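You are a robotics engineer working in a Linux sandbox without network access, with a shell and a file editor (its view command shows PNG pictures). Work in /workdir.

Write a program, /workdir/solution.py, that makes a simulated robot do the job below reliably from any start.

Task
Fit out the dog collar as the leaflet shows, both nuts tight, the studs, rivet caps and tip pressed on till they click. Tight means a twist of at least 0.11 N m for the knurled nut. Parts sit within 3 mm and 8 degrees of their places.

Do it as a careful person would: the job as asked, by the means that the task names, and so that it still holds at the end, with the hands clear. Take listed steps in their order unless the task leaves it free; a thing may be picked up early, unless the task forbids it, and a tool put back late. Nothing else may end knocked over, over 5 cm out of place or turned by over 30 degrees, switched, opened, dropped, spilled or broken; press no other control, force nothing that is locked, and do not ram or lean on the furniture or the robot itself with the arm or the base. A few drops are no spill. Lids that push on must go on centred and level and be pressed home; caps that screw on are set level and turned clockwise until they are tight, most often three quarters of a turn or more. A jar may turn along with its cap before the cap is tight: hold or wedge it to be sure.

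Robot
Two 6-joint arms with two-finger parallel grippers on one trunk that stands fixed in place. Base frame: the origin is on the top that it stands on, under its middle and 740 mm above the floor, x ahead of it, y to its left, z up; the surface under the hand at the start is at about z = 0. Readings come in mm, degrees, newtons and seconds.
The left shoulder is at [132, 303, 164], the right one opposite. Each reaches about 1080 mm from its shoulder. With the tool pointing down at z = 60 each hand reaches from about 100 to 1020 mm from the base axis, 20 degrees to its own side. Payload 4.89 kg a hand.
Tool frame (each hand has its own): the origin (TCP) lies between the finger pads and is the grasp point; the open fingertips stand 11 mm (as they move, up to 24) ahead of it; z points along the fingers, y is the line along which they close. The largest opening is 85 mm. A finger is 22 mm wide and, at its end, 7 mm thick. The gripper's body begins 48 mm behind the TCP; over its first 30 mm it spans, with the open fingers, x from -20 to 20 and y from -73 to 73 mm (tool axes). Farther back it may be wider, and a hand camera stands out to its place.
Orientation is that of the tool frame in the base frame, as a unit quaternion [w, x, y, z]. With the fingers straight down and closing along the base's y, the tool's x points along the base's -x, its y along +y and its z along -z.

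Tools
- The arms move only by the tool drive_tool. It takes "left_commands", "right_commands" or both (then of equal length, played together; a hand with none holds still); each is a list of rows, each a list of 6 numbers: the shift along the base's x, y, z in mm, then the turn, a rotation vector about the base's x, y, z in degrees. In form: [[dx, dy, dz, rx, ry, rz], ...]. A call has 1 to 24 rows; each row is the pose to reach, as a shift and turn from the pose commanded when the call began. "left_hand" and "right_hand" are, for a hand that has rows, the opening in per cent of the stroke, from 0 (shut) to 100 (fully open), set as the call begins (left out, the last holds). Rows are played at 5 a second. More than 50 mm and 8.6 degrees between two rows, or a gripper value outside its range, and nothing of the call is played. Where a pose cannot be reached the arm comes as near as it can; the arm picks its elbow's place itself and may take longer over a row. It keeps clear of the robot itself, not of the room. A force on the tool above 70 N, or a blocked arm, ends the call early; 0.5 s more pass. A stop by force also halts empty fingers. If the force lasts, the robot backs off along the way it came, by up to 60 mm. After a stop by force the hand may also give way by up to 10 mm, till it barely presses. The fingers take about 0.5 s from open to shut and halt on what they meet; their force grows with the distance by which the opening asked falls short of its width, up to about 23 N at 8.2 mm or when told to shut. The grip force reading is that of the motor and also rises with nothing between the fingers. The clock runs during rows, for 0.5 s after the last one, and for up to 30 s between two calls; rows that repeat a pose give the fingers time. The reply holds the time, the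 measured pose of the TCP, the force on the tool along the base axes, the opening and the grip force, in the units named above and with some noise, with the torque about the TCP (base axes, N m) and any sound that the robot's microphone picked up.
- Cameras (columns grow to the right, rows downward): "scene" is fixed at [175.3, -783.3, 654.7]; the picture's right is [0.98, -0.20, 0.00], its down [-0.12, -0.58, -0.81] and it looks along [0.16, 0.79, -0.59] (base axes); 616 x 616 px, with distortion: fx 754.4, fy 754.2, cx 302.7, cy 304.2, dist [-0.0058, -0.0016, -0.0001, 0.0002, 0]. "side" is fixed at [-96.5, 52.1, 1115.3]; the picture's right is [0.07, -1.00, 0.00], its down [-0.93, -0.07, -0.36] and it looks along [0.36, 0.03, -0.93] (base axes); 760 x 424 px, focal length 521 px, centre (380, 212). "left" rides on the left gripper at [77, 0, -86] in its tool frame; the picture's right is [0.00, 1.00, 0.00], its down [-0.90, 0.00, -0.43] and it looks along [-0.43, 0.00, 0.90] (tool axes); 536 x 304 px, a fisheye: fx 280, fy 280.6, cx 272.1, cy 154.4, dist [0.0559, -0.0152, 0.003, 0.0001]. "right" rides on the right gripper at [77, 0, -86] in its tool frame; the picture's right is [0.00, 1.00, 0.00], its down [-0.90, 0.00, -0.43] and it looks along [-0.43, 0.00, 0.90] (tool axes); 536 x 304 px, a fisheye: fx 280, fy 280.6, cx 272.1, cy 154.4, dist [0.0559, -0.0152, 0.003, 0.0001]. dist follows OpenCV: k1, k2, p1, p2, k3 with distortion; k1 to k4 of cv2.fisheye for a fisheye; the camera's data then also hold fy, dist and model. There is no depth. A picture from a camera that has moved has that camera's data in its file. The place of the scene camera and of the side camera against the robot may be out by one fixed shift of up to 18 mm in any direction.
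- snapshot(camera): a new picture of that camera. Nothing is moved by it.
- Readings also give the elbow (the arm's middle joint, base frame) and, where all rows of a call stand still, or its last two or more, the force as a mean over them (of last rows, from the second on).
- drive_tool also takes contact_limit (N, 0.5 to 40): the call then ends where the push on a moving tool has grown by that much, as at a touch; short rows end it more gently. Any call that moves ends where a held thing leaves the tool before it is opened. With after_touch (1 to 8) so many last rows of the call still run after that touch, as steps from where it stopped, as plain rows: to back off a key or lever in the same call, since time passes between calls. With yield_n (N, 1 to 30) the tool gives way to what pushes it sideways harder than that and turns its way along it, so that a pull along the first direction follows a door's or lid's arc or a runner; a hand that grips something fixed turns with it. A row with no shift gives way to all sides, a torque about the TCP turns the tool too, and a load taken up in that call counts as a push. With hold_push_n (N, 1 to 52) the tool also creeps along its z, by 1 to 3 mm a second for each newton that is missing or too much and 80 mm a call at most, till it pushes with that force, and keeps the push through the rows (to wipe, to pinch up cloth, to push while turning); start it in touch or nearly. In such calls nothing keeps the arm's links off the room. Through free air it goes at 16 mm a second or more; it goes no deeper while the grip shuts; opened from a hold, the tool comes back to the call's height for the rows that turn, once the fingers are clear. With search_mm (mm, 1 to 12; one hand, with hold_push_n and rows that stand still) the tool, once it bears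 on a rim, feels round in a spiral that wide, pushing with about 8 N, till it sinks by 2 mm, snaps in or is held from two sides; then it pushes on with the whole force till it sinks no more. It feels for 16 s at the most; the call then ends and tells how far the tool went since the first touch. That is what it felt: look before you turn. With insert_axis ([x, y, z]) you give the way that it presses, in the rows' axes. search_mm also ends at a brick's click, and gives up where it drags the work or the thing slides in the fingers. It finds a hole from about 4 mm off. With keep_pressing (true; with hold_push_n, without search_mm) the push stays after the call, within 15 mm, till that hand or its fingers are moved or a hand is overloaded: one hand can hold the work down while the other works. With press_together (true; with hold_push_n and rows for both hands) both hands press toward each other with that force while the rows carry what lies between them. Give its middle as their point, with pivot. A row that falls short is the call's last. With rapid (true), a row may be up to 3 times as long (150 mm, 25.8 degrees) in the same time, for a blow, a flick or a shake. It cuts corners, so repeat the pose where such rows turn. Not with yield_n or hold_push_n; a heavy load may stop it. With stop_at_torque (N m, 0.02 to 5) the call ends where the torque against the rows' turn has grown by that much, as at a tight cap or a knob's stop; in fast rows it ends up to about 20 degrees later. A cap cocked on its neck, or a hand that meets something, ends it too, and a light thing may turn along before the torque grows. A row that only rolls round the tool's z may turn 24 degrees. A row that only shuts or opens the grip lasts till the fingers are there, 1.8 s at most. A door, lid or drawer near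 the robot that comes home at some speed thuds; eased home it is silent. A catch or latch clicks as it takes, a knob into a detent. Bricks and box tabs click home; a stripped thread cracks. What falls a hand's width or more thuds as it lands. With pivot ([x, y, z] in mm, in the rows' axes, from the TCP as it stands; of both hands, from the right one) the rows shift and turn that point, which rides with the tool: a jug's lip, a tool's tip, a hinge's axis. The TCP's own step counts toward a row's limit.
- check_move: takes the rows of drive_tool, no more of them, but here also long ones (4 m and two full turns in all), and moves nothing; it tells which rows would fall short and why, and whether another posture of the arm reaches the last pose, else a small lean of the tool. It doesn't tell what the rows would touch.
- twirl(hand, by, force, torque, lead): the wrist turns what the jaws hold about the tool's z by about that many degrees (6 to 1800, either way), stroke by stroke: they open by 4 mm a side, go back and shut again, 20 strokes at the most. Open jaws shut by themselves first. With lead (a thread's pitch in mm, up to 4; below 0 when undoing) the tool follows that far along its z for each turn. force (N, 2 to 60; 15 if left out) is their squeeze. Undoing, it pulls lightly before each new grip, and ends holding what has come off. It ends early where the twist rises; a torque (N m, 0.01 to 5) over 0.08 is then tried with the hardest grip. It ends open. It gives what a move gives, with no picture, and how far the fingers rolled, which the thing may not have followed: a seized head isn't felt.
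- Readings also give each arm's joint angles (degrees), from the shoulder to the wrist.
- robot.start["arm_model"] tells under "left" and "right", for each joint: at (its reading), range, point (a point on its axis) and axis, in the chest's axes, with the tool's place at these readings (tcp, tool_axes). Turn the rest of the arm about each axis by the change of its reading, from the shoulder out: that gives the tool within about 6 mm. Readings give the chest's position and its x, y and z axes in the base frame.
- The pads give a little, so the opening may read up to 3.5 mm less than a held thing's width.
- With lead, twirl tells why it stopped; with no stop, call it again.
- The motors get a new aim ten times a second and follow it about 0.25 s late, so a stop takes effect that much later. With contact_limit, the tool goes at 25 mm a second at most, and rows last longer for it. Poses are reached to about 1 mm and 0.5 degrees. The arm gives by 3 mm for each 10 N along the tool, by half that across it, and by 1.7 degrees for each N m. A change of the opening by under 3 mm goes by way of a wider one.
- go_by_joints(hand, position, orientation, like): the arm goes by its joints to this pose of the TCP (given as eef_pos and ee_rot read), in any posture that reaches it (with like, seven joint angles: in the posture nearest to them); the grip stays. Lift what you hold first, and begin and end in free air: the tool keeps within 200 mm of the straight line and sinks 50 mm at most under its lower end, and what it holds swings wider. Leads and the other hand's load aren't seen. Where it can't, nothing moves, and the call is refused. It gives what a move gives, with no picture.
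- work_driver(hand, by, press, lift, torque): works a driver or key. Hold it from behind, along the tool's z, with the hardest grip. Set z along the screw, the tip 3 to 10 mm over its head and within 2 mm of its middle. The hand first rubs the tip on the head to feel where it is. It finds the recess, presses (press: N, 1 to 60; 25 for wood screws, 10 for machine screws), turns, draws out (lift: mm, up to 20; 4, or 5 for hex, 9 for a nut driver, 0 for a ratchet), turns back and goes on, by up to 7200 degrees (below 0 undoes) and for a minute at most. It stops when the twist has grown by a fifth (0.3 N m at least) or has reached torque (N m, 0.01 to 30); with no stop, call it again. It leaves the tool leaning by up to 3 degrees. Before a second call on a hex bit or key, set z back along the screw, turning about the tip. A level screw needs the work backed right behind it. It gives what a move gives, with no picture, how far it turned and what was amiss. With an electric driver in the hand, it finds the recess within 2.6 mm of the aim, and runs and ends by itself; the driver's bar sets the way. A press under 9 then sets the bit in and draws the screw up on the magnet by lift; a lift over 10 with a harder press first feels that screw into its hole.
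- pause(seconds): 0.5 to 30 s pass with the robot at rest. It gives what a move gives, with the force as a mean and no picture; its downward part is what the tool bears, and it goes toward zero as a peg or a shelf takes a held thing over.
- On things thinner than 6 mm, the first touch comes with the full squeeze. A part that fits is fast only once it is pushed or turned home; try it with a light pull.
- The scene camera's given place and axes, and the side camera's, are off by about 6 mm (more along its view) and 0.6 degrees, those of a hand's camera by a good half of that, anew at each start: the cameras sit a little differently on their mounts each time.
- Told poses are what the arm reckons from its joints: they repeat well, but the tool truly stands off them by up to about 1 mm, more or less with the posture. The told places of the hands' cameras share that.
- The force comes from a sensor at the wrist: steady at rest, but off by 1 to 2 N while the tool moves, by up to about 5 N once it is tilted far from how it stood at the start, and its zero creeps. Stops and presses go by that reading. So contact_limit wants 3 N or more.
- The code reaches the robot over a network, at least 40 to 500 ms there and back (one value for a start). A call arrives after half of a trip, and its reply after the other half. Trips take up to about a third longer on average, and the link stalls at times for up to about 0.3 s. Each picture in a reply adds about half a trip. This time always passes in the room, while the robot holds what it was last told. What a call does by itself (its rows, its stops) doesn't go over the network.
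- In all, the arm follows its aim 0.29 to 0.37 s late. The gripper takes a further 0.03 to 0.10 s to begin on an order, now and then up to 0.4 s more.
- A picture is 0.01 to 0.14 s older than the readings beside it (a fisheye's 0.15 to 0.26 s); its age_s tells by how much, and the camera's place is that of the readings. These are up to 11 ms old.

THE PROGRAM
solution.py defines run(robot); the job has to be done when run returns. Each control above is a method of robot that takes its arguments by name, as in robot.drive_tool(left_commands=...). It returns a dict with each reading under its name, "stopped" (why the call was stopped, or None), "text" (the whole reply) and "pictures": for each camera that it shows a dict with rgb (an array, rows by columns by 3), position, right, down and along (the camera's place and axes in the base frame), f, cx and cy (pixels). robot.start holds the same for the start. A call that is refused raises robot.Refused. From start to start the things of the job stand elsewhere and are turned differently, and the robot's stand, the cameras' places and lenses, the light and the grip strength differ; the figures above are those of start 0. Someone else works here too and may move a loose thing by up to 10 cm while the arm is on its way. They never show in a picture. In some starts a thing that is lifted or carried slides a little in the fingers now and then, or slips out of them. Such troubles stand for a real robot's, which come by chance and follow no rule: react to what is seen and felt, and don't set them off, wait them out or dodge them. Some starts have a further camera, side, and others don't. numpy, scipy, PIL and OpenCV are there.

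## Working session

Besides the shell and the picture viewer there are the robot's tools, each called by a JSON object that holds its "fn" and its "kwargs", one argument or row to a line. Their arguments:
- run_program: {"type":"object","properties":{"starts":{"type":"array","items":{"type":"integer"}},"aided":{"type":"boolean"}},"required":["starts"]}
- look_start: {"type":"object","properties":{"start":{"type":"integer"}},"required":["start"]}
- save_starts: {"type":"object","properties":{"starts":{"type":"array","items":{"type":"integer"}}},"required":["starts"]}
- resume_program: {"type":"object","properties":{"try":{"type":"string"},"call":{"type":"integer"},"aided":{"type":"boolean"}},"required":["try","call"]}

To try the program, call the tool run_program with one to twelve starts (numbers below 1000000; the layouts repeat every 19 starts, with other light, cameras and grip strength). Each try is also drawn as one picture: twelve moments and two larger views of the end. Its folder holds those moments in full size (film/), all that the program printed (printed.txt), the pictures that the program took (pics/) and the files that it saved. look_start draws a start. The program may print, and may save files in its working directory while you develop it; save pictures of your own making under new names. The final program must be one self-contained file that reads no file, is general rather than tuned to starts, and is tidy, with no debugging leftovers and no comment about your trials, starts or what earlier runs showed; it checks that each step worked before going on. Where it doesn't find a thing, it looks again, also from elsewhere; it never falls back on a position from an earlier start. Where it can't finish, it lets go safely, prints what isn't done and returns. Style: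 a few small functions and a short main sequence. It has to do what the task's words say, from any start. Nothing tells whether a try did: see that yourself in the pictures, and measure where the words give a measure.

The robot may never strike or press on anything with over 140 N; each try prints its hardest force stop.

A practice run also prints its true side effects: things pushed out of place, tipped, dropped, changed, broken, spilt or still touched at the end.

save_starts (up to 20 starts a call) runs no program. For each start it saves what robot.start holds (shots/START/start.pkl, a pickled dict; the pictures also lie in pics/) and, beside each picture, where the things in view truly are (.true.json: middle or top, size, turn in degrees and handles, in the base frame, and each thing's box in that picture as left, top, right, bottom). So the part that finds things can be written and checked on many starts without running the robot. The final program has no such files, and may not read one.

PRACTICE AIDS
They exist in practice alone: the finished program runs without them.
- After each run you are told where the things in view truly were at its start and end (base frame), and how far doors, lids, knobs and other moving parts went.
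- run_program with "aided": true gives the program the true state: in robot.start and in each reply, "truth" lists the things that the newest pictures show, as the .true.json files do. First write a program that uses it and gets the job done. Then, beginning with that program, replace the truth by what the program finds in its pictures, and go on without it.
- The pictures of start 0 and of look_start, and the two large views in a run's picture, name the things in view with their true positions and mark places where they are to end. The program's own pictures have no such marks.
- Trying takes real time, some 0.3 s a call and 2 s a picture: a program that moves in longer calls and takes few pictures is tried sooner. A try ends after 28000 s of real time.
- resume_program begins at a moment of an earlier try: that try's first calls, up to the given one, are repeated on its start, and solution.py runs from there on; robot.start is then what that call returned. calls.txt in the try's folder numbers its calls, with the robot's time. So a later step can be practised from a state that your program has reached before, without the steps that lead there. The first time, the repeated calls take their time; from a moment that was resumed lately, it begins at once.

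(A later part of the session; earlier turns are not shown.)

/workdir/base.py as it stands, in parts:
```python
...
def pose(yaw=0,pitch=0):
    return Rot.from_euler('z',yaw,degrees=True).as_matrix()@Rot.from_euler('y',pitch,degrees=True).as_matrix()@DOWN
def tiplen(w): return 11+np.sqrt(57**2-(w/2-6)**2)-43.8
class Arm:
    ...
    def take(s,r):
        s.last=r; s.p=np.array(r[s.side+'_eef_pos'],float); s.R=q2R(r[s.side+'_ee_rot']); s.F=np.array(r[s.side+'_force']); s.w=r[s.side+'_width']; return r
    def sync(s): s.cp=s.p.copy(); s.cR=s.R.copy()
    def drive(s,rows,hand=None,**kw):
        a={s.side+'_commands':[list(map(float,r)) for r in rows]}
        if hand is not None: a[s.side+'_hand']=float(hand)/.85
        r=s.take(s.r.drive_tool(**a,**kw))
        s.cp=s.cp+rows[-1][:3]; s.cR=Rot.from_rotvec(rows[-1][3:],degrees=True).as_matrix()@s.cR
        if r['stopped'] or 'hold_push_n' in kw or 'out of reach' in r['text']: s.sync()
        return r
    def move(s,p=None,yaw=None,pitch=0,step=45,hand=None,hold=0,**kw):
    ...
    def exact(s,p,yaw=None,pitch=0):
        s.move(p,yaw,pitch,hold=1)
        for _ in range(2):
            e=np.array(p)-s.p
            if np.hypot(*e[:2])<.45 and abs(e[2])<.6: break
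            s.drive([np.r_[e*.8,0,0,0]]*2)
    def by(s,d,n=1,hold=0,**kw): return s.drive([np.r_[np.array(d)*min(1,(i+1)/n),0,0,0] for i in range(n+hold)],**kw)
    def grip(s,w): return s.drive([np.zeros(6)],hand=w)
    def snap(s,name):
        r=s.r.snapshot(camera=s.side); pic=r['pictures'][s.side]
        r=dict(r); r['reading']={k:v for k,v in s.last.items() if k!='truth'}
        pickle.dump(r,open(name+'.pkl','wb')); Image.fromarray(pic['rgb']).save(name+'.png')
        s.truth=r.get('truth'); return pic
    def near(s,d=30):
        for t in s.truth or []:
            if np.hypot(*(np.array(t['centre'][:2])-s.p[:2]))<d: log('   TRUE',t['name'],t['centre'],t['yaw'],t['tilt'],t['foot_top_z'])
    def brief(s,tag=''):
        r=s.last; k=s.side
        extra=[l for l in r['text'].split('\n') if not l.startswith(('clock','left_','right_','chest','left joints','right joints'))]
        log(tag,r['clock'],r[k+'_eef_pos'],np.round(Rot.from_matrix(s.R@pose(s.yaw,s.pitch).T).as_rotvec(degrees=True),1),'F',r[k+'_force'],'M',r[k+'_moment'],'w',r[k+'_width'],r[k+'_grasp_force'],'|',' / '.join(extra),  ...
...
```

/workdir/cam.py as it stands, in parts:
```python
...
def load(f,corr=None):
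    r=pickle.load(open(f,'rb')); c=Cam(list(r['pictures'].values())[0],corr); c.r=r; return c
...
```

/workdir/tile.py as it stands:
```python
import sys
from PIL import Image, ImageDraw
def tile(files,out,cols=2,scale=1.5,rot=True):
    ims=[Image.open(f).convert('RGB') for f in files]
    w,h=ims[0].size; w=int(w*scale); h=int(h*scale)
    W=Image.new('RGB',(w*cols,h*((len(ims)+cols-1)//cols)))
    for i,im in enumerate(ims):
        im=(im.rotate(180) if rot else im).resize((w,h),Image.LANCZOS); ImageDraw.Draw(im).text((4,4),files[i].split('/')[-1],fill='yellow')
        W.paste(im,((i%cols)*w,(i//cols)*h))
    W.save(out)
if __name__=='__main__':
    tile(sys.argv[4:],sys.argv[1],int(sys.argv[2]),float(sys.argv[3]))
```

```bash
cd /workdir; d=$(ls -d runs/* | tail -1); echo $d; cut -c1-300 $d/log.txt; tail -2 $d/calls.txt; python3 tile.py v/a.png 3 1.1 $d/{above,after}_b.png $d/{above,after}_r.png $d/{above,after}_t.png $d/{held,above,on}_n.png
```

```text
runs/006_start0
park 3.5 [375.3, 298.6, 443.8] [ 0.2 -0.   0.1] F [-0.5, 0.1, -0.2] M [-0.02, -0.04, -0.01] w 85.2 0.1 |  
[-2.1, -22.2, 0.0, 93.1, 71.0, 90.2, -24.8]
park 5.7 [180.3, 237.2, 539.6] [ 0.3 -0.2  0.1] F [-0.2, 1.0, -0.3] M [-0.11, -0.01, 0.01] w 85.2 0.0 |  
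[19.4, -31.7, 0.0, 81.0, 49.4, 90.3, -25.6]
park 7.4 [50.1, 200.9, 540.1] [-0.  -0.3  0.1] F [0.0, 0.5, -0.2] M [-0.05, 0.03, 0.0] w 85.2 0.0 |  
[55.3, -31.6, 0.0, 80.9, 49.3, 90.2, -12.1]
park 9.0 [-75.6, 247.4, 540.1] [ 0.  -0.3  0.2] F [-0.1, 0.7, 0.1] M [-0.07, 0.0, -0.02] w 85.2 0.0 |  
[91.0, -31.5, 0.0, 80.8, 49.3, 90.3, 1.3]
[[345.0, 260.4, 99.6], [346.0, 260.4, 100.7], [346.0, 260.4, 100.6], [346.0, 260.4, 100.6], [345.9, 260.4, 100.6], [347.1, 260.1, 100.7], [347.0, 260.1, 100.7], [347.0, 260.1, 100.7], [347.8, 259.8, 100.8], [347.8, 259.8, 100.8]]
[[348.1, 260.7, 100.7], [348.0, 260.7, 100.7], [348.0, 260.7, 100.7], [348.0, 260.7, 100.6], [348.4, 261.9, 100.6], [348.4, 261.9, 100.7], [348.4, 261.8, 100.6], [348.4, 262.8, 100.4], [348.4, 262.8, 100.5], [348.4, 262.8, 100.5]]
[[347.6, 262.7, 98.3], [347.7, 262.8, 96.4], [347.6, 262.8, 94.4], [347.6, 263.1, 92.2], [347.7, 262.9, 90.5], [347.8, 262.9, 88.4], [347.7, 262.9, 86.1], [347.5, 263.0, 84.2], [347.6, 262.9, 82.1], [347.8, 262.9, 80.1]]
down 54.0 [200.6, 323.2, 36.1] [0.  0.  0.1] F [-0.1, 0.2, 0.0] M [-0.02, -0.02, 0.03] w 58.0 0.1 |  
grip 55.9 [200.2, 324.0, 40.3] [0.2 0.4 0.1] F [-3.2, -0.4, 8.0] M [-0.1, 0.25, -0.01] w 17.6 22.2 |  
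lift 57.2 [201.3, 323.4, 70.7] [0.2 0.  0.1] F [-0.2, -0.1, -0.5] M [0.01, -0.03, 0.0] w 4.4 19.5 |  
   TRUE buckle [201.0, 323.0, 53.0] -85.0 89 [30.0, 75.0]
   TRUE buckle [346.0, 289.0, 39.0] -90.0 90 [17.0, 61.0]
lower 66.8 [345.2, 288.8, 48.6] [ 0.2 -0.2 -0.2] F [-0.3, 0.7, 2.7] M [0.13, -0.06, 0.01] w 4.4 19.1 | stopped in row 4 (right hand): the force on the tool changed by as much as was asked; the commanded pose now lies on the row's line, as far along as the tool got stopped in row 4 (right hand): the 
open 68.4 [344.8, 288.0, 48.2] [ 0.1 -0.1 -0.2] F [0.0, 0.0, 0.0] M [0.01, -0.03, 0.03] w 56.4 0.5 |  
   TRUE buckle [365.0, 289.0, 20.0] -90.0 0 [17.0, 22.0]
down 75.2 [205.6, 264.3, 36.0] [-0.5  0.1 -0.1] F [-0.7, -0.3, -0.2] M [0.07, -0.1, 0.02] w 58.0 0.1 |  
grip 77.4 [205.9, 264.5, 41.8] [-0.2 -0.   0.1] F [-0.8, -1.0, 13.5] M [0.03, -0.01, -0.01] w 5.6 3.4 |  
lift 78.9 [206.1, 264.5, 60.4] [-0.2  0.1  0.1] F [-0.1, 0.0, 0.2] M [0.03, -0.02, 0.01] w 0.0 18.7 | stopped in row 1 (right hand): the held thing left the tool; the commanded pose is now the measured one stopped in row 1 (right hand): the held thing left the tool; the commanded pose is now the mea
   TRUE lead ring [217.0, 259.0, 16.0] -82.0 0 [13.0, 18.0]
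   TRUE parts rest [215.0, 241.0, 7.0] -88.0 0 [0.0, 13.0]
lower 85.8 [345.3, 183.6, 45.8] [-0.2 -0.2 -0.1] F [-0.4, 0.2, 0.9] M [-0.02, -0.06, 0.02] w 0.0 19.3 | stopped in row 7 (right hand): the force on the tool changed by as much as was asked; the commanded pose now lies on the row's line, as far along as the tool got stopped in row 7 (right hand): the
open 87.4 [345.4, 183.6, 46.0] [-0.2 -0.2 -0.1] F [-0.5, -0.4, -0.6] M [0.06, -0.07, 0.02] w 56.8 0.1 |  
down 93.8 [241.4, 183.8, 37.2] [0.4 0.1 0.1] F [-0.3, -0.2, 0.3] M [0.03, -0.03, 0.02] w 44.8 0.0 |  
grip 95.8 [241.4, 183.8, 37.3] [0.4 0.1 0.1] F [-0.3, -0.3, 0.2] M [0.03, -0.03, 0.02] w 30.8 22.8 |  
lift 97.0 [241.1, 183.6, 72.6] [0.4 0.1 0.1] F [-0.1, 0.4, -0.6] M [-0.04, -0.01, 0.0] w 30.8 22.6 |  
   TRUE cover tab [242.0, 182.0, 51.0] -85.0 1 [48.0, 54.0]
   TRUE cover tab [345.0, 231.0, 40.0] -90.0 1 [37.0, 43.0]
lower 105.5 [345.2, 233.5, 46.5] [0.4 0.1 0.3] F [-0.6, -0.3, 0.0] M [0.02, -0.08, 0.02] w 30.8 22.8 | stopped in row 13 (right hand): the force on the tool changed by as much as was asked; the commanded pose now lies on the row's line, as far along as the tool got stopped in row 13 (right hand): th
open 106.9 [345.2, 232.5, 46.2] [ 0.4  0.1 -0.1] F [-0.3, -0.2, 0.0] M [0.01, -0.04, 0.01] w 41.6 0.2 |  
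   TRUE buckle [365.0, 289.0, 20.0] -90.0 0 [17.0, 22.0]
   TRUE cover tab [346.0, 232.0, 25.0] -90.0 0 [22.0, 27.0]
down 115.4 [276.0, 65.7, 26.7] [ 0.1  0.  -0.3] F [-0.4, -0.3, -0.1] M [0.03, -0.04, 0.02] w 31.6 0.1 |  
grip 116.8 [275.9, 65.7, 26.5] [ 0.1  0.  -0.3] F [-0.3, -0.5, -0.2] M [0.06, -0.03, 0.03] w 18.0 23.0 |  
lift 118.1 [275.7, 65.7, 61.9] [ 0.1  0.  -0.3] F [-0.4, -0.1, -0.3] M [0.03, -0.06, 0.0] w 18.0 22.4 |  
   TRUE knurled nut [276.0, 66.0, 40.0] 92.0 0 [35.0, 46.0]
   TRUE cover tab [346.0, 232.0, 25.0] -90.0 0 [22.0, 27.0]
   TRUE knurled nut [346.0, 255.0, 41.0] 92.0 0 [36.0, 46.0]
lower 125.1 [345.1, 254.8, 58.2] [ 0.1  0.  -0.3] F [-0.8, 0.4, 0.8] M [-0.03, -0.12, 0.02] w 18.0 23.0 | stopped in row 5 (right hand): the force on the tool changed by as much as was asked; the commanded pose now lies on the row's line, as far along as the tool got stopped in row 5 (right hand): t
   TRUE knurled nut [346.0, 255.0, 37.0] 93.0 0 [32.0, 43.0]
86 125.1 s drive_tool
87 125.5 s snapshot
```

View /workdir/v/a.png

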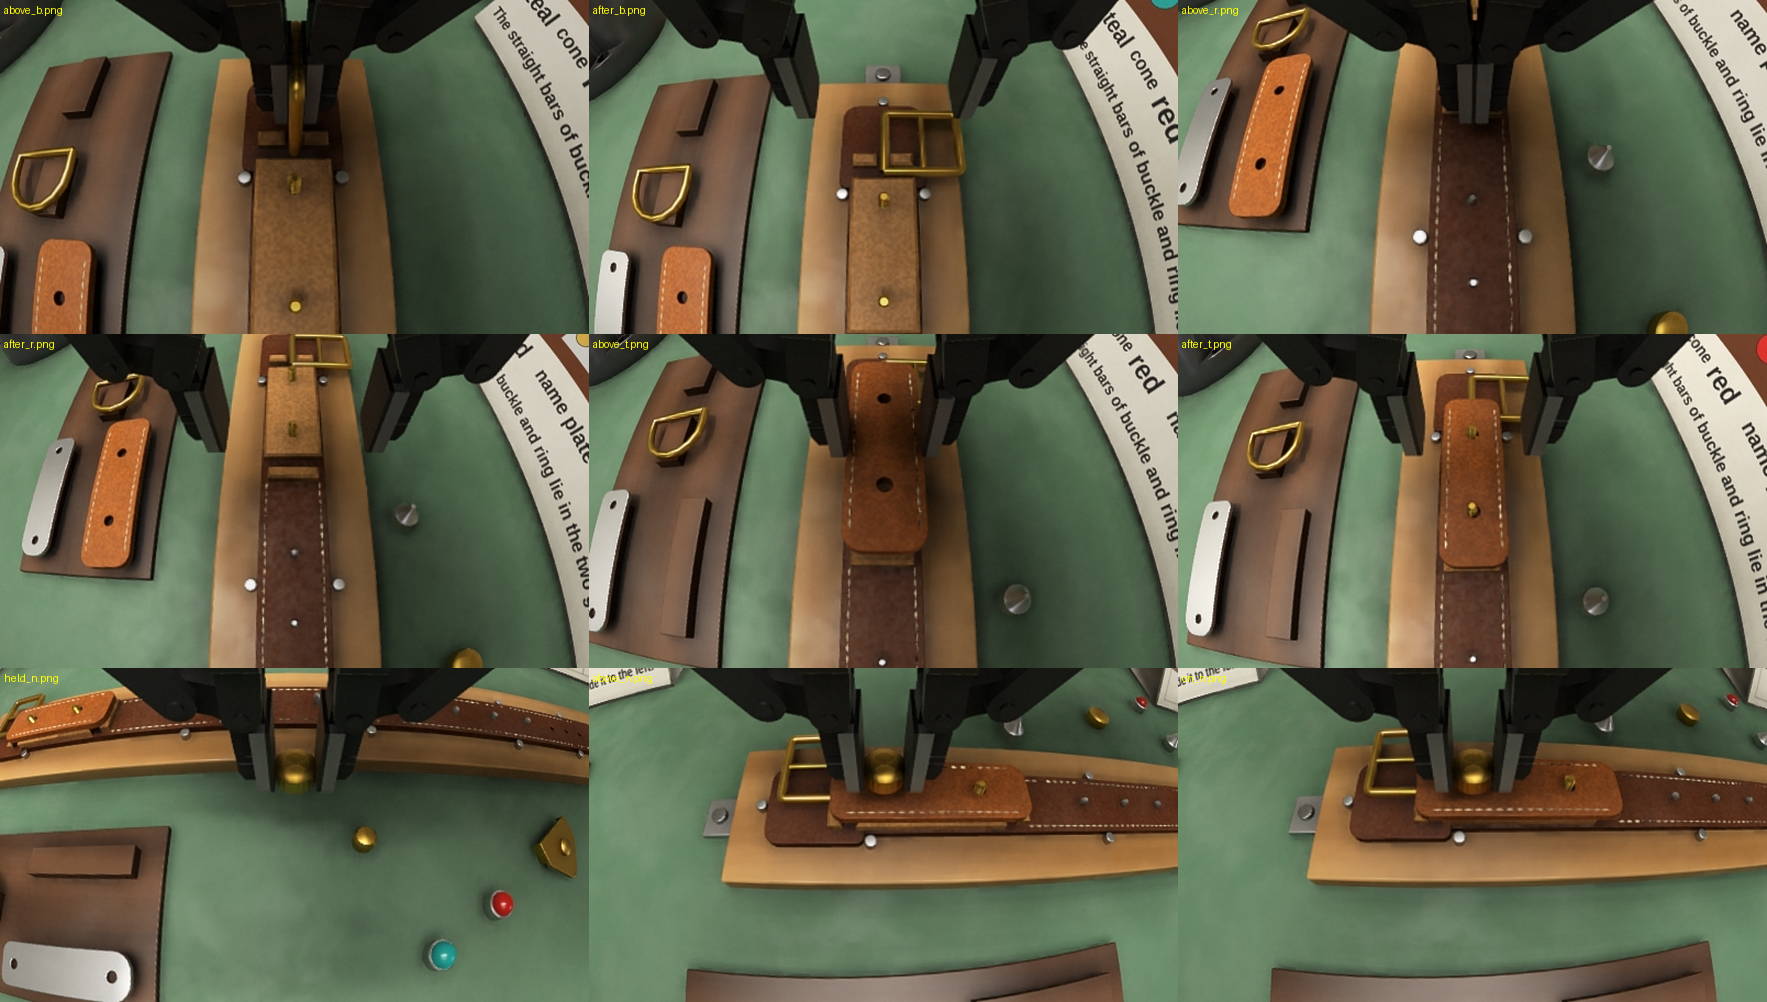

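```bash
cd /workdir
cat > explore6.py <<'E'
def run(robot):
    R=Arm(robot,'right') if 'right_eef_pos' in robot.start else None
    if R is None:
        robot.start=robot.pause(seconds=.5); R=Arm(robot,'right')
    R.brief('s'); R.snap('a'); R.near(10)
    R.drive([[0,0,0,0,0,-12*(i+1)] for i in range(10)],hold_push_n=4); R.brief('turn120'); R.snap('b'); R.near(10)
    for k in range(5):
        R.take(robot.twirl(hand='right',by=360,force=15,torque=0.13,lead=1.0)); R.brief('twirl'); R.snap(f'c{k}'); R.near(10)
E
cat base.py explore6.py > solution.py
```

```text
(no output)
```

{"fn": "resume_program", "kwargs": {
  "try": "006_start0",
  "call": 86,
  "aided": true
}}

```text
start 0: the program ran to its end; ended at 278 s after 13 calls; force stops 0; side effects: none; picture: runs/007_start0/film.png
truly, at the start (base frame, mm): buckle middle [201.0, 323.0, 16.0], turned -85.0 degrees; lead ring middle [206.0, 259.0, 16.0], turned -85.0 degrees; cover tab middle [241.0, 184.0, 16.0], turned -85.0 degrees; name plate middle [186.0, 179.0, 15.0], turned -85.0 degrees; knurled nut middle [276.0, 66.0, 5.0], turned 92.0 degrees; rivet cap middle [260.0, 30.0, 5.0], turned 140.0 degrees; knurled nut middle [432.0, 84.0, 5.0], turned 30.0 degrees; rivet cap middle [53.0, 77.0, 5.0], turned -59.0 degrees; stone stud middle [200.0, -2.0, 7.0], turned 117.0 degrees; cone stud middle [407.0, 168.0, 9.0], turned -3.0 degrees; stone stud middle [221.0, -41.0, 7.0], turned 162.0 degrees; stone stud middle [461.0, 14.0, 7.0], turned 129.0 degrees; cone stud middle [418.0, 0.0, 9.0], turned 152.0 degrees; stone stud middle [161.0, -303.0, 7.0], turned -46.0 degrees; strap tip middle [248.0, -104.0, 5.0], turned -149.0 degrees; collar strap middle [345.0, 48.0,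 22.0], turned -90.0 degrees
truly, at the end (base frame, mm): buckle middle [365.0, 289.0, 20.0], turned -91.0 degrees; lead ring middle [217.0, 259.0, 16.0], turned -82.0 degrees; cover tab middle [345.0, 233.0, 25.0], turned -90.0 degrees; name plate middle [188.0, 179.0, 15.0], turned -86.0 degrees; knurled nut middle [345.0, 255.0, 33.0], turned -18.0 degrees; rivet cap middle [260.0, 30.0, 5.0], turned 140.0 degrees; knurled nut middle [432.0, 84.0, 5.0], turned 30.0 degrees; rivet cap middle [53.0, 77.0, 5.0], turned -59.0 degrees; stone stud middle [200.0, -2.0, 7.0], turned 117.0 degrees; cone stud middle [407.0, 168.0, 9.0], turned -3.0 degrees; stone stud middle [221.0, -41.0, 7.0], turned 162.0 degrees; stone stud middle [461.0, 14.0, 7.0], turned 129.0 degrees; cone stud middle [418.0, 0.0, 9.0], turned 152.0 degrees; stone stud middle [161.0, -303.0, 7.0], turned -46.0 degrees; strap tip middle [248.0, -104.0, 5.0], turned -149.0 degrees; parts rest middle [215.0, 241.0, 7.0], turned -88.0 degrees
```

```bash
cd /workdir; d=$(ls -d runs/* | tail -1); echo $d; cut -c1-600 $d/log.txt; tail -2 $d/calls.txt
```

```text
runs/007_start0
s 125.1 [345.2, 255.0, 58.4] [ 0.1 -0.   0. ] F [-0.8, 0.4, 0.8] M [-0.03, -0.12, 0.02] w 18.0 22.2 | stopped in row 5 (right hand): the force on the tool changed by as much as was asked; the commanded pose now lies on the row's line, as far along as the tool got stopped in row 5 (right hand): the force on the tool changed by as much as was asked; the commanded pose now lies on the row's line, as far along as the tool got
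   TRUE knurled nut [346.0, 255.0, 37.0] 93.0 0 [32.0, 43.0]
turn120 128.8 [345.4, 255.1, 58.2] [  -0.    -0.  -118.6] F [0.3, 2.1, 4.5] M [0.03, -0.01, 0.02] w 18.0 23.0 | right hand out of reach, approached as far as the arm can: row 10 (row 10: joint 6 at its end (1 is at the shoulder); short by 0.0 mm and 1.0 degrees) 
   TRUE knurled nut [346.0, 255.0, 37.0] -26.0 0 [32.0, 42.0]
twirl 163.8 [344.6, 255.0, 57.6] [-0.  -0.4 61.4] F [-0.6, -0.1, -0.2] M [0.01, -0.06, 0.02] w 28.0 0.1 | fingers rolled: 360.0 / strokes: 4 
   TRUE knurled nut [345.0, 255.0, 36.0] -25.0 0 [31.0, 42.0]
twirl 191.9 [345.1, 255.2, 56.4] [-0.2 -0.6 61.4] F [-0.3, -0.1, -0.3] M [0.02, -0.03, 0.0] w 28.0 0.2 | fingers rolled: 360.0 / strokes: 4 
   TRUE knurled nut [345.0, 254.0, 36.0] -25.0 0 [30.0, 41.0]
twirl 220.7 [344.5, 255.0, 55.4] [-0.2 -0.2 61.1] F [-0.2, 0.3, -0.7] M [-0.02, -0.04, 0.01] w 28.0 0.0 | fingers rolled: 360.0 / strokes: 4 
   TRUE knurled nut [345.0, 255.0, 35.0] -24.0 0 [30.0, 40.0]
twirl 249.4 [344.6, 254.5, 54.6] [-0.2 -0.8 61.1] F [-0.3, -0.1, -0.7] M [0.01, -0.07, 0.02] w 28.0 0.1 | fingers rolled: 360.0 / strokes: 4 
   TRUE knurled nut [345.0, 254.0, 34.0] -22.0 0 [29.0, 39.0]
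twirl 277.0 [344.5, 254.4, 53.6] [ 0.2 -0.8 60.9] F [-0.3, 0.1, -0.6] M [-0.03, -0.04, 0.02] w 28.0 0.2 | fingers rolled: 360.0 / strokes: 4 
   TRUE knurled nut [345.0, 255.0, 33.0] -18.0 0 [28.0, 38.0]
98 277.0 s twirl
99 277.4 s snapshot
```

```bash
cd /workdir; cat > explore6.py <<'E'
def S(u,v=0): return np.array([345.2+v,50.1-u])
def pick(A,xy,d,tipz,yaw=0,pitch=0,extra=14):
    A.move([*xy,75],yaw,pitch,hand=d+extra); A.exact([*xy,tiplen(d)+tipz],yaw,pitch); A.brief('down'); A.grip(0); A.brief('grip'); A.by([0,0,35]); A.brief('lift')
def lower(A,z,fmax=6,step=1.5):
    A.move([*A.cp[:2],z],A.yaw,A.pitch,step=step,contact_limit=fmax); A.brief('lower')
def roll(A,deg,step=23,**kw):
    n=int(np.ceil(abs(deg)/step)); r=A.drive([[0,0,0,0,0,deg*(i+1)/n] for i in range(n)],**kw)
    y=np.degrees(np.arctan2(-A.R[0,1],A.R[1,1])); j=A.last['right_joint angles']; A.yaw=j[0]-j[6]; return r
def run(robot):
    robot.start=robot.pause(seconds=.5); R=Arm(robot,'right')
    R.take(robot.twirl(hand='right',by=1080,force=15,torque=0.13,lead=0.75)); R.brief('twirl'); R.snap(f'c'); R.near(10)
    R.sync(); R.grip(0); R.brief('regrip')
    for i in range(8): R.drive([[0,0,0,0,0,-3]]*3); R.brief('twist')
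    R.snap('d'); R.near(10); R.grip(30); R.sync(); R.yaw=np.degrees(np.arctan2(-R.R[0,1],R.R[1,1])); R.by([0,0,30])
    pick(R,(432,84),18,2,0)
    R.move([*S(-161),75],215); R.exact([*S(-161),63]); lower(R,50,4)
    for k in range(9):
        roll(R,-320,hand=0,hold_push_n=3,stop_at_torque=.08) if k%2==0 else roll(R,-320,hand=0,stop_at_torque=.08)
        R.brief('stroke'); st=R.last['stopped']; R.snap(f'e{k}'); R.near(10)
        if st: break
        R.grip(26); roll(R,215-R.yaw); R.by([0,0,-.7]); R.grip(0)
    for i in range(8): R.drive([[0,0,0,0,0,-3]]*3); R.brief('twist')
    R.snap('f'); R.near(10)
E
sed -i 's/, r\[.stopped.\] or ..)/)/' base.py; cat base.py explore6.py > solution.py
```

```text
(no output)
```

{"fn": "resume_program", "kwargs": {
  "try": "007_start0",
  "call": 99,
  "aided": true
}}

```text
start 0: the program ran to its end; ended at 436 s after 70 calls; force stops 0; side effects: collar nut1 is still touched; picture: runs/008_start0/film.png
truly, at the start (base frame, mm): buckle middle [201.0, 323.0, 16.0], turned -85.0 degrees; lead ring middle [206.0, 259.0, 16.0], turned -85.0 degrees; cover tab middle [241.0, 184.0, 16.0], turned -85.0 degrees; name plate middle [186.0, 179.0, 15.0], turned -85.0 degrees; knurled nut middle [276.0, 66.0, 5.0], turned 92.0 degrees; rivet cap middle [260.0, 30.0, 5.0], turned 140.0 degrees; knurled nut middle [432.0, 84.0, 5.0], turned 30.0 degrees; rivet cap middle [53.0, 77.0, 5.0], turned -59.0 degrees; stone stud middle [200.0, -2.0, 7.0], turned 117.0 degrees; cone stud middle [407.0, 168.0, 9.0], turned -3.0 degrees; stone stud middle [221.0, -41.0, 7.0], turned 162.0 degrees; stone stud middle [461.0, 14.0, 7.0], turned 129.0 degrees; cone stud middle [418.0, 0.0, 9.0], turned 152.0 degrees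; stone stud middle [161.0, -303.0, 7.0], turned -46.0 degrees; strap tip middle [248.0, -104.0, 5.0], turned -149.0 degrees; collar strap middle [345.0, 48.0, 22.0], turned -90.0 degrees
truly, at the end (base frame, mm): buckle middle [366.0, 289.0, 20.0], turned -91.0 degrees; lead ring middle [217.0, 259.0, 16.0], turned -82.0 degrees; cover tab middle [346.0, 233.0, 25.0], turned -90.0 degrees; name plate middle [188.0, 179.0, 15.0], turned -86.0 degrees; knurled nut middle [346.0, 255.0, 33.0], turned 76.0 degrees; rivet cap middle [260.0, 30.0, 5.0], turned 140.0 degrees; knurled nut middle [345.0, 211.0, 33.0], turned 99.0 degrees; rivet cap middle [53.0, 77.0, 5.0], turned -59.0 degrees; stone stud middle [200.0, -2.0, 7.0], turned 117.0 degrees; cone stud middle [407.0, 168.0, 9.0], turned -3.0 degrees; stone stud middle [221.0, -41.0, 7.0], turned 162.0 degrees; stone stud middle [461.0, 14.0, 7.0], turned 129.0 degrees; cone stud middle [418.0, 0.0, 9.0], turned 152.0 degrees; stone stud middle [161.0, -303.0, 7.0], turned -46.0 degrees; strap tip middle [248.0, -104.0, 5.0], turned -149.0 degrees; collar strap middle [345.0, 48.0, 22.0], turned -90.0 degrees
```

```bash
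cd /workdir; d=$(ls -d runs/* | tail -1); echo $d; cut -c1-330 $d/log.txt; tail -2 $d/calls.txt
```

```text
runs/008_start0
twirl 304.6 [345.2, 254.3, 53.3] [  1.   -0.9 -19.3] F [-0.4, 0.1, -0.5] M [-0.01, -0.05, -0.01] w 27.6 0.1 | fingers rolled: 235.0 / strokes: 4 / stopped: the twist at the wrist rose to the torque asked for
   TRUE knurled nut [346.0, 254.0, 33.0] 86.0 0 [27.0, 38.0]
regrip 306.9 [345.2, 254.2, 53.4] [  1.   -0.9 -19.3] F [-0.4, -0.4, -0.3] M [0.0, -0.01, 0.01] w 17.2 22.6 | 
twist 308.4 [345.2, 254.2, 53.4] [  1.   -0.9 -22.1] F [-0.2, 0.1, -0.4] M [-0.01, -0.03, 0.1] w 17.6 22.7 | 
twist 310.1 [345.2, 254.2, 53.4] [  0.9  -0.9 -25.3] F [0.1, -0.4, -0.6] M [0.05, 0.02, 0.11] w 17.6 23.0 | 
twist 311.7 [345.3, 254.2, 53.4] [  0.9  -0.9 -28. ] F [-0.2, -0.3, -0.6] M [0.04, -0.04, 0.13] w 17.6 23.5 | 
twist 313.3 [345.3, 254.2, 53.4] [  0.9  -0.9 -31. ] F [-0.1, 0.0, -0.3] M [0.0, 0.02, 0.13] w 17.6 22.6 | 
twist 315.0 [345.3, 254.3, 53.4] [  0.9  -0.9 -34. ] F [-0.1, -0.1, -0.4] M [0.02, 0.0, 0.15] w 17.6 22.9 | 
twist 316.6 [345.3, 254.3, 53.4] [  0.8  -1.  -37. ] F [-0.1, 0.0, -0.2] M [0.0, 0.0, 0.13] w 17.6 22.6 | 
twist 318.3 [345.3, 254.3, 53.4] [  0.9  -1.  -39.9] F [0.1, 0.0, -0.5] M [0.0, 0.0, 0.14] w 18.0 23.3 | 
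twist 319.9 [345.3, 254.3, 53.4] [  0.9  -1.  -43.1] F [-0.3, -0.1, -0.4] M [0.0, -0.05, 0.13] w 18.0 23.1 | 
   TRUE knurled nut [346.0, 254.0, 33.0] 76.0 0 [27.0, 38.0]
down 327.0 [431.7, 84.0, 25.7] [ 0.   0.2 -0.3] F [0.1, -0.1, -0.4] M [0.01, 0.0, 0.02] w 32.0 0.1 | 
grip 328.4 [431.7, 83.9, 25.7] [ 0.1  0.2 -0.3] F [-0.2, -0.3, -0.1] M [0.06, -0.02, 0.02] w 18.0 22.5 | 
lift 329.7 [432.0, 84.2, 61.1] [ 0.1  0.1 -0.3] F [0.1, -0.2, -0.8] M [0.04, 0.01, 0.0] w 18.0 23.2 | 
lower 341.1 [344.6, 210.8, 57.7] [ 0.  -0.1 -0.1] F [-0.2, 0.2, 0.2] M [-0.04, -0.02, 0.03] w 18.0 23.2 | stopped in row 6 (right hand): the force on the tool changed by as much as was asked; the commanded pose now lies on the row's line, as far along as the tool got
stroke 345.4 [345.0, 210.8, 57.0] [-0.1  0.1  0. ] F [-0.5, -0.5, 2.8] M [-0.04, -0.03, 0.05] w 18.0 22.4 | 
   TRUE knurled nut [345.0, 211.0, 37.0] -75.0 0 [31.0, 42.0]
stroke 358.0 [344.8, 211.4, 55.4] [-0.1  0.1 -0. ] F [-0.3, -0.2, -0.1] M [0.02, -0.04, 0.03] w 17.6 22.5 | 
   TRUE knurled nut [345.0, 211.0, 36.0] -35.0 0 [31.0, 41.0]
stroke 370.8 [345.1, 211.4, 53.9] [0.  0.  0.1] F [-1.0, -0.6, 3.1] M [-0.01, -0.06, 0.04] w 17.6 22.4 | 
   TRUE knurled nut [345.0, 211.0, 35.0] 5.0 0 [30.0, 41.0]
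stroke 383.6 [344.9, 211.5, 52.1] [-0.2  0.   0. ] F [0.2, 0.0, -0.6] M [0.0, 0.01, 0.03] w 18.0 22.6 | 
   TRUE knurled nut [345.0, 211.0, 35.0] 45.0 0 [29.0, 40.0]
stroke 397.8 [345.1, 211.1, 51.1] [ 0.   0.  -0.1] F [-0.6, -2.3, 2.6] M [0.01, 0.02, 0.06] w 17.6 22.5 | 
   TRUE knurled nut [345.0, 211.0, 34.0] 87.0 0 [29.0, 39.0]
stroke 410.8 [344.9, 211.3, 51.1] [ 0.  0. -0.] F [0.3, 1.5, 5.2] M [0.0, 0.03, 0.04] w 17.6 22.5 | 
   TRUE knurled nut [345.0, 211.0, 33.0] 123.0 0 [28.0, 38.0]
stroke 421.9 [345.0, 211.1, 51.1] [ 0.  0. -0.] F [0.7, 0.7, 1.0] M [0.03, 0.01, 0.04] w 18.0 23.3 | stopped in row 2 (right hand): the torque grew by the amount asked; the commanded pose is now the measured one
   TRUE knurled nut [345.0, 211.0, 33.0] 123.0 0 [28.0, 38.0]
twist 424.2 [345.0, 211.1, 51.1] [ 0.   0.  -2.8] F [0.4, 0.2, -0.5] M [-0.04, 0.06, 0.02] w 18.0 22.7 | 
twist 425.8 [345.0, 211.1, 51.1] [ 0.  0. -6.] F [0.1, -0.2, -0.7] M [0.04, 0.03, 0.02] w 18.0 23.3 | 
twist 427.4 [345.0, 211.1, 51.1] [ 0.   0.  -8.8] F [-0.1, 0.2, -0.4] M [-0.04, -0.01, 0.03] w 18.0 22.4 | 
twist 429.1 [345.0, 211.1, 51.1] [  0.   0. -12.] F [0.1, -0.1, -1.1] M [0.0, 0.02, 0.02] w 18.0 22.5 | 
twist 430.7 [345.0, 211.1, 51.1] [  0.    0.  -14.8] F [-0.2, 0.4, -0.5] M [-0.05, -0.03, 0.02] w 18.0 22.9 | 
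twist 432.3 [345.0, 211.1, 51.1] [  0.    0.  -17.8] F [-0.2, -0.1, -0.6] M [0.02, -0.02, 0.07] w 18.0 22.7 | 
twist 433.9 [345.0, 211.1, 51.1] [  0.    0.  -20.9] F [-0.1, -0.3, -0.7] M [0.02, -0.01, 0.04] w 18.0 23.1 | 
twist 435.6 [345.0, 211.1, 51.1] [  0.    0.  -23.8] F [0.3, -0.1, -0.7] M [0.0, 0.05, 0.02] w 18.0 22.8 | 
   TRUE knurled nut [345.0, 211.0, 33.0] 99.0 0 [28.0, 38.0]
168 435.6 s drive_tool
169 436.0 s snapshot
```

{"fn": "save_starts", "kwargs": {
  "starts": [19,38,57]
}}

```text
shots/19: start.pkl, pics/000_scene.true.json, pics/000_right.true.json, pics/000_left.true.json, pics/000_side.true.json
shots/38: start.pkl, pics/000_scene.true.json, pics/000_right.true.json, pics/000_left.true.json, pics/000_side.true.json
shots/57: start.pkl, pics/000_scene.true.json, pics/000_right.true.json, pics/000_left.true.json, pics/000_side.true.json
```

```bash
cd /workdir
python3 - <<'E'
import json,pickle
for s in (0,19,38,57):
    d=pickle.load(open(f'/workdir/shots/{s}/start.pkl','rb'))
    T=json.load(open(f'/workdir/shots/{s}/pics/000_scene.true.json'))['things']
    print(s,d['right_eef_pos'],d['left_eef_pos'],[(c,p['position'].tolist(),p['f'],p['rgb'].shape) for c,p in d['pictures'].items()],[t['centre'] for t in T][::5])
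E
```

```text
0 [474.5, 8.0, 285.5] [502.1, 534.6, 347.2] [('scene', [175.3, -783.3, 654.7], 754.4, (616, 616, 3)), ('right', [398.1, 8.3, 371.0], 280.0, (304, 536, 3)), ('left', [425.7, 535.5, 432.4], 280.0, (304, 536, 3)), ('side', [-96.5, 52.1, 1115.3], 521.0, (424, 760, 3))] [[201.0, 323.0, 16.0], [260.0, 30.0, 5.0], [221.0, -41.0, 7.0], [345.0, 48.0, 22.0]]
19 [474.2, 5.3, 338.8] [542.8, 599.2, 269.8] [('scene', [303.3, -880.7, 332.1], 778.1, (616, 616, 3)), ('right', [397.5, 5.4, 423.8], 280.0, (304, 536, 3)), ('left', [466.3, 599.4, 354.9], 280.0, (304, 536, 3)), ('side', [-116.2, -41.6, 1113.6], 582.5, (424, 760, 3))] [[201.0, 323.0, 16.0], [260.0, 30.0, 5.0], [221.0, -41.0, 7.0], [544.0, 620.0, 76.0]]
38 [475.1, 4.2, 269.4] [538.2, 536.5, 343.2] [('scene', [284.3, -710.8, 786.1], 823.4, (616, 616, 3)), ('right', [398.4, 4.6, 354.4], 280.0, (304, 536, 3)), ('left', [462.2, 537.2, 428.5], 280.0, (304, 536, 3)), ('side', [-129.7, 49.8, 1109.3], 509.1, (424, 760, 3))] [[201.0, 323.0, 16.0], [260.0, 30.0, 5.0], [221.0, -41.0, 7.0], [345.0, 48.0, 22.0]]
57 [474.5, 27.5, 275.2] [536.4, 462.8, 282.1] [('scene', [107.9, -876.4, 384.1], 786.6, (616, 616, 3)), ('right', [397.4, 27.3, 360.3], 280.0, (304, 536, 3)), ('left', [458.9, 462.7, 367.0], 280.0, (304, 536, 3)), ('side', [406.5, 610.5, 928.6], 582.5, (424, 760, 3))] [[201.0, 323.0, 16.0], [260.0, 30.0, 5.0], [221.0, -41.0, 7.0], [544.0, 620.0, 76.0]]
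```

```bash
cd /workdir; cat > explore7.py <<'E'
def S(u,v=0): return np.array([345.2+v,50.1-u])
def pick(A,xy,d,tipz,yaw=0,pitch=0,extra=14,ask=0):
    p=np.array([*xy,tipz])-pose(yaw,pitch)[:,2]*tiplen(d)
    A.move([*p[:2],75],yaw,pitch,hand=d+extra); A.exact(p,yaw,pitch); A.brief('down'); A.grip(ask); A.brief('grip'); A.by([0,0,35]); A.brief('lift')
def park(A):
    g=1 if A.side=='left' else -1; B=np.array([60,420*g])
    A.move([*A.cp[:2],max(A.cp[2],330)])
    d=A.cp[:2]-B; r0=np.hypot(*d); a0=np.degrees(np.arctan2(d[1],d[0])); z0=A.cp[2]; y0=A.yaw
    a1=-g*128; y1=-g*90
    for t in (.34,.67,1):
        a=np.radians(a0+(a1-a0)*t); r=r0+(220-r0)*min(1,2*t)
        A.move([*(B+r*np.array([np.cos(a),np.sin(a)])),z0+(540-z0)*min(1,2*t)],y0+(y1-y0)*t)
def lower(A,z,fmax=6,step=1.5):
    A.move([*A.cp[:2],z],A.yaw,A.pitch,step=step,contact_limit=fmax); A.brief('lower')
def roll(A,deg,step=23,**kw):
    n=int(np.ceil(abs(deg)/step)); r=A.drive([[0,0,0,0,0,deg*(i+1)/n] for i in range(n)],**kw)
    j=A.last['right_joint angles']; A.yaw=j[0]-j[6]; return r
def press(A,name):
    for i in range(8):
        A.by([0,0,-1.3],1,1); A.brief('press')
        if 'snap' in A.last['text'] or A.F[2]>14: break
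    A.snap('on_'+name); A.near(15)
def expA(R):
    pick(R,(241,184),31,12,95)
    R.move([*S(-183),70],90); R.exact([*S(-183),60]); lower(R,tiplen(31)+19); R.grip(42); R.move([*S(-183),75]); R.snap('after_t'); R.near()
    pick(R,(276,66),18,2,0)
    R.move([*S(-205),75],215); R.exact([*S(-205),62]); lower(R,50,4); p=R.p.copy()
    for k in range(6):
        roll(R,-320,hand=0); R.brief('stroke')
        R.grip(26); roll(R,320); R.move(p-[0,0,.71*(k+1)],215); R.grip(0)
    R.snap('e'); R.near(10)
    for i in range(5): roll(R,-30); R.take(R.r.pause(seconds=1)); R.brief('twist30')
    for i in range(20):
        roll(R,-8); R.take(R.r.pause(seconds=1)); R.brief('twist8')
        if i%2: R.snap('f'); R.near(10)
def expB(R):
    pick(R,(201,323),44,10,95,extra=10); R.snap('held_b'); R.near()
    R.move([*S(-239),70],90); R.exact([*S(-239),47]); R.snap('above_b'); R.near(); lower(R,tiplen(44)+13,4); R.grip(54); R.brief('open'); R.move([*S(-239),75]); R.snap('after_b'); R.near()
    pick(R,(205.5,265),44,10,95,extra=10); R.snap('held_r'); R.near()
    R.move([*S(-135),70],90); R.exact([*S(-135),47]); R.snap('above_r'); R.near(); lower(R,tiplen(44)+13,4); R.grip(54); R.brief('open'); R.move([*S(-135),75]); R.snap('after_r'); R.near()
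    pick(R,(186,179),24,11.5,95); R.snap('held_p'); R.near()
    R.move([*S(30),70],90); R.exact([*S(30),52]); R.snap('above_p'); R.near(); lower(R,tiplen(24)+15,4); R.grip(34); R.brief('open'); R.move([*S(30),75]); R.snap('after_p'); R.near()
    pick(R,(260,30),12,2); R.snap('held_c'); R.near()
    R.move([*S(-2),70],0); R.exact([*S(-2),54]); R.snap('above_c'); R.near(); lower(R,48,4); press(R,'c'); R.grip(24); R.move([*S(-2),75]); R.snap('after_c'); R.near(10)
def expC(R):
    c=np.array([248,-104]); n=np.array([np.cos(np.radians(-149)),np.sin(np.radians(-149))])
    for k,(y,pt) in enumerate([(31,0),(31,30),(121,0),(121,-35),(195,0),(-59,0),(-59,-35)]):
        R.move([*c,45],y,pt,hold=1); R.snap(f'tip{k}')
    R.move([*c,70],-59)
    pick(R,c-6*n,38,3.4,31,-11); R.snap('held_t'); R.near()
    R.move([*S(246),70],90); R.exact([*S(246),52]); R.snap('above_t'); R.near(); lower(R,30,4); R.snap('touch_t'); R.near(); press(R,'t'); R.grip(48); R.move([*S(246),75]); R.snap('after_t'); R.near(20)
    for k,(y,pt) in enumerate([(0,0),(0,-35),(0,25)]):
        R.move([*S(246),50],y,pt,hold=1); R.snap(f'tipon{k}')
    R.move([*S(246),80],0)
    for xy,d in (((221,-41),15),((418,0),14),((260,30),12)):
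        pick(R,xy,d,2); R.grip(40); R.snap('drop'); R.near(60)
def run(robot):
    R=Arm(robot,'right'); L=Arm(robot,'left')
    f=robot.start['pictures']['scene']['f']
    if f!=786.6: park(L)
    R.move([345,60,150],0)
    {778.1:expA,823.4:expB,786.6:expC}[f](R)
E
cat base.py explore7.py > solution.py
```

```text
(no output)
```

{"fn": "run_program", "kwargs": {
  "starts": [19,38,57],
  "aided": true
}}

```text
start 19: the program ran to its end; ended at 189 s after 116 calls; force stops 0; side effects: collar nut0 is still touched; picture: runs/010_start19/film.png
truly, at the start (base frame, mm): buckle middle [201.0, 323.0, 16.0], turned -85.0 degrees; lead ring middle [206.0, 259.0, 16.0], turned -85.0 degrees; cover tab middle [241.0, 184.0, 16.0], turned -85.0 degrees; name plate middle [186.0, 179.0, 15.0], turned -85.0 degrees; knurled nut middle [276.0, 66.0, 5.0], turned 92.0 degrees; rivet cap middle [260.0, 30.0, 5.0], turned 140.0 degrees; knurled nut middle [432.0, 84.0, 5.0], turned 30.0 degrees; rivet cap middle [53.0, 77.0, 5.0], turned -59.0 degrees; stone stud middle [200.0, -2.0, 7.0], turned 117.0 degrees; cone stud middle [407.0, 168.0, 9.0], turned -3.0 degrees; stone stud middle [221.0, -41.0, 7.0], turned 162.0 degrees; stone stud middle [461.0, 14.0, 7.0], turned 129.0 degrees; cone stud middle [418.0, 0.0, 9.0], turned 152.0 degrees; stone stud middle [161.0, -303.0, 7.0], turned -46.0 degrees; strap tip middle [248.0, -104.0, 5.0], turned -149.0 degrees; pattern card middle [544.0, 620.0, 76.0], turned -90.0 degrees
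truly, at the end (base frame, mm): buckle middle [201.0, 323.0, 16.0], turned -85.0 degrees; lead ring middle [206.0, 259.0, 16.0], turned -85.0 degrees; cover tab middle [346.0, 232.0, 25.0], turned -90.0 degrees; name plate middle [186.0, 179.0, 15.0], turned -85.0 degrees; knurled nut middle [345.0, 254.0, 33.0], turned -80.0 degrees; rivet cap middle [260.0, 30.0, 5.0], turned 140.0 degrees; knurled nut middle [432.0, 84.0, 5.0], turned 30.0 degrees; rivet cap middle [53.0, 77.0, 5.0], turned -59.0 degrees; stone stud middle [200.0, -2.0, 7.0], turned 117.0 degrees; cone stud middle [407.0, 168.0, 9.0], turned -3.0 degrees; stone stud middle [221.0, -41.0, 7.0], turned 162.0 degrees; stone stud middle [461.0, 14.0, 7.0], turned 129.0 degrees; cone stud middle [418.0, 0.0, 9.0], turned 152.0 degrees; stone stud middle [161.0, -303.0, 7.0], turned -46.0 degrees; strap tip middle [248.0, -104.0, 5.0], turned -149.0 degrees; parts rest middle [208.0, 241.0, 7.0], turned -85.0 degrees

start 38: the program ran to its end; ended at 76 s after 66 calls; force stops 0; side effects: none; picture: runs/010_start38/film.png
truly, at the start (base frame, mm): buckle middle [201.0, 323.0, 16.0], turned -85.0 degrees; lead ring middle [206.0, 259.0, 16.0], turned -85.0 degrees; cover tab middle [241.0, 184.0, 16.0], turned -85.0 degrees; name plate middle [186.0, 179.0, 15.0], turned -85.0 degrees; knurled nut middle [276.0, 66.0, 5.0], turned 92.0 degrees; rivet cap middle [260.0, 30.0, 5.0], turned 140.0 degrees; knurled nut middle [432.0, 84.0, 5.0], turned 30.0 degrees; rivet cap middle [53.0, 77.0, 5.0], turned -59.0 degrees; stone stud middle [200.0, -2.0, 7.0], turned 117.0 degrees; cone stud middle [407.0, 168.0, 9.0], turned -3.0 degrees; stone stud middle [221.0,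 -41.0, 7.0], turned 162.0 degrees; stone stud middle [461.0, 14.0, 7.0], turned 129.0 degrees; cone stud middle [418.0, 0.0, 9.0], turned 152.0 degrees; stone stud middle [161.0, -303.0, 7.0], turned -46.0 degrees; strap tip middle [248.0, -104.0, 5.0], turned -149.0 degrees; collar strap middle [345.0, 48.0, 22.0], turned -90.0 degrees
truly, at the end (base frame, mm): buckle middle [345.0, 289.0, 20.0], turned -90.0 degrees; lead ring middle [345.0, 179.0, 20.0], turned -90.0 degrees; cover tab middle [241.0, 184.0, 16.0], turned -85.0 degrees; name plate middle [345.0, 20.0, 19.0], turned -90.0 degrees; knurled nut middle [276.0, 66.0, 5.0], turned 92.0 degrees; rivet cap middle [345.0, 52.0, 25.0], turned 140.0 degrees; knurled nut middle [432.0, 84.0, 5.0], turned 30.0 degrees; rivet cap middle [53.0, 77.0, 5.0], turned -59.0 degrees; stone stud middle [200.0, -2.0, 7.0], turned 117.0 degrees; cone stud middle [407.0, 168.0, 9.0], turned -3.0 degrees; stone stud middle [221.0, -41.0, 7.0], turned 162.0 degrees; stone stud middle [461.0, 14.0, 7.0], turned 129.0 degrees; cone stud middle [418.0, 0.0, 9.0], turned 152.0 degrees; stone stud middle [161.0, -303.0, 7.0], turned -46.0 degrees; strap tip middle [248.0, -104.0, 5.0], turned -149.0 degrees; collar strap middle [345.0, 48.0, 22.0], turned -90.0 degrees

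start 57: the program ran to its end; ended at 80 s after 60 calls; force stops 0; side effects: none; picture: runs/010_start57/film.png
truly, at the start (base frame, mm): buckle middle [201.0, 323.0, 16.0], turned -85.0 degrees; lead ring middle [206.0, 259.0, 16.0], turned -85.0 degrees; cover tab middle [241.0, 184.0, 16.0], turned -85.0 degrees; name plate middle [186.0, 179.0, 15.0], turned -85.0 degrees; knurled nut middle [276.0, 66.0, 5.0], turned 92.0 degrees; rivet cap middle [260.0, 30.0, 5.0], turned 140.0 degrees; knurled nut middle [432.0, 84.0, 5.0], turned 30.0 degrees; rivet cap middle [53.0, 77.0, 5.0], turned -59.0 degrees; stone stud middle [200.0, -2.0, 7.0], turned 117.0 degrees; cone stud middle [407.0, 168.0, 9.0], turned -3.0 degrees; stone stud middle [221.0, -41.0, 7.0], turned 162.0 degrees; stone stud middle [461.0, 14.0, 7.0], turned 129.0 degrees; cone stud middle [418.0, 0.0, 9.0], turned 152.0 degrees; stone stud middle [161.0, -303.0, 7.0], turned -46.0 degrees; strap tip middle [248.0, -104.0, 5.0], turned -149.0 degrees; pattern card middle [544.0, 620.0, 76.0], turned -90.0 degrees
truly, at the end (base frame, mm): buckle middle [201.0, 323.0, 16.0], turned -85.0 degrees; lead ring middle [206.0, 259.0, 16.0], turned -85.0 degrees; cover tab middle [241.0, 184.0, 16.0], turned -85.0 degrees; name plate middle [186.0, 179.0, 15.0], turned -85.0 degrees; knurled nut middle [276.0, 66.0, 5.0], turned 92.0 degrees; rivet cap middle [260.0, 30.0, 5.0], turned 141.0 degrees; knurled nut middle [432.0, 84.0, 5.0], turned 30.0 degrees; rivet cap middle [53.0, 77.0, 5.0], turned -59.0 degrees; stone stud middle [200.0, -2.0, 7.0], turned 117.0 degrees; cone stud middle [407.0, 168.0, 9.0], turned -3.0 degrees; stone stud middle [221.0, -41.0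, 7.0], turned 167.0 degrees; stone stud middle [461.0, 14.0, 7.0], turned 129.0 degrees; cone stud middle [417.0, 1.0, 9.0], turned 155.0 degrees; stone stud middle [161.0, -303.0, 7.0], turned -46.0 degrees; strap tip middle [346.0, -200.0, 24.0], turned -90.0 degrees; collar strap middle [345.0, 48.0, 22.0], turned -90.0 degrees
```

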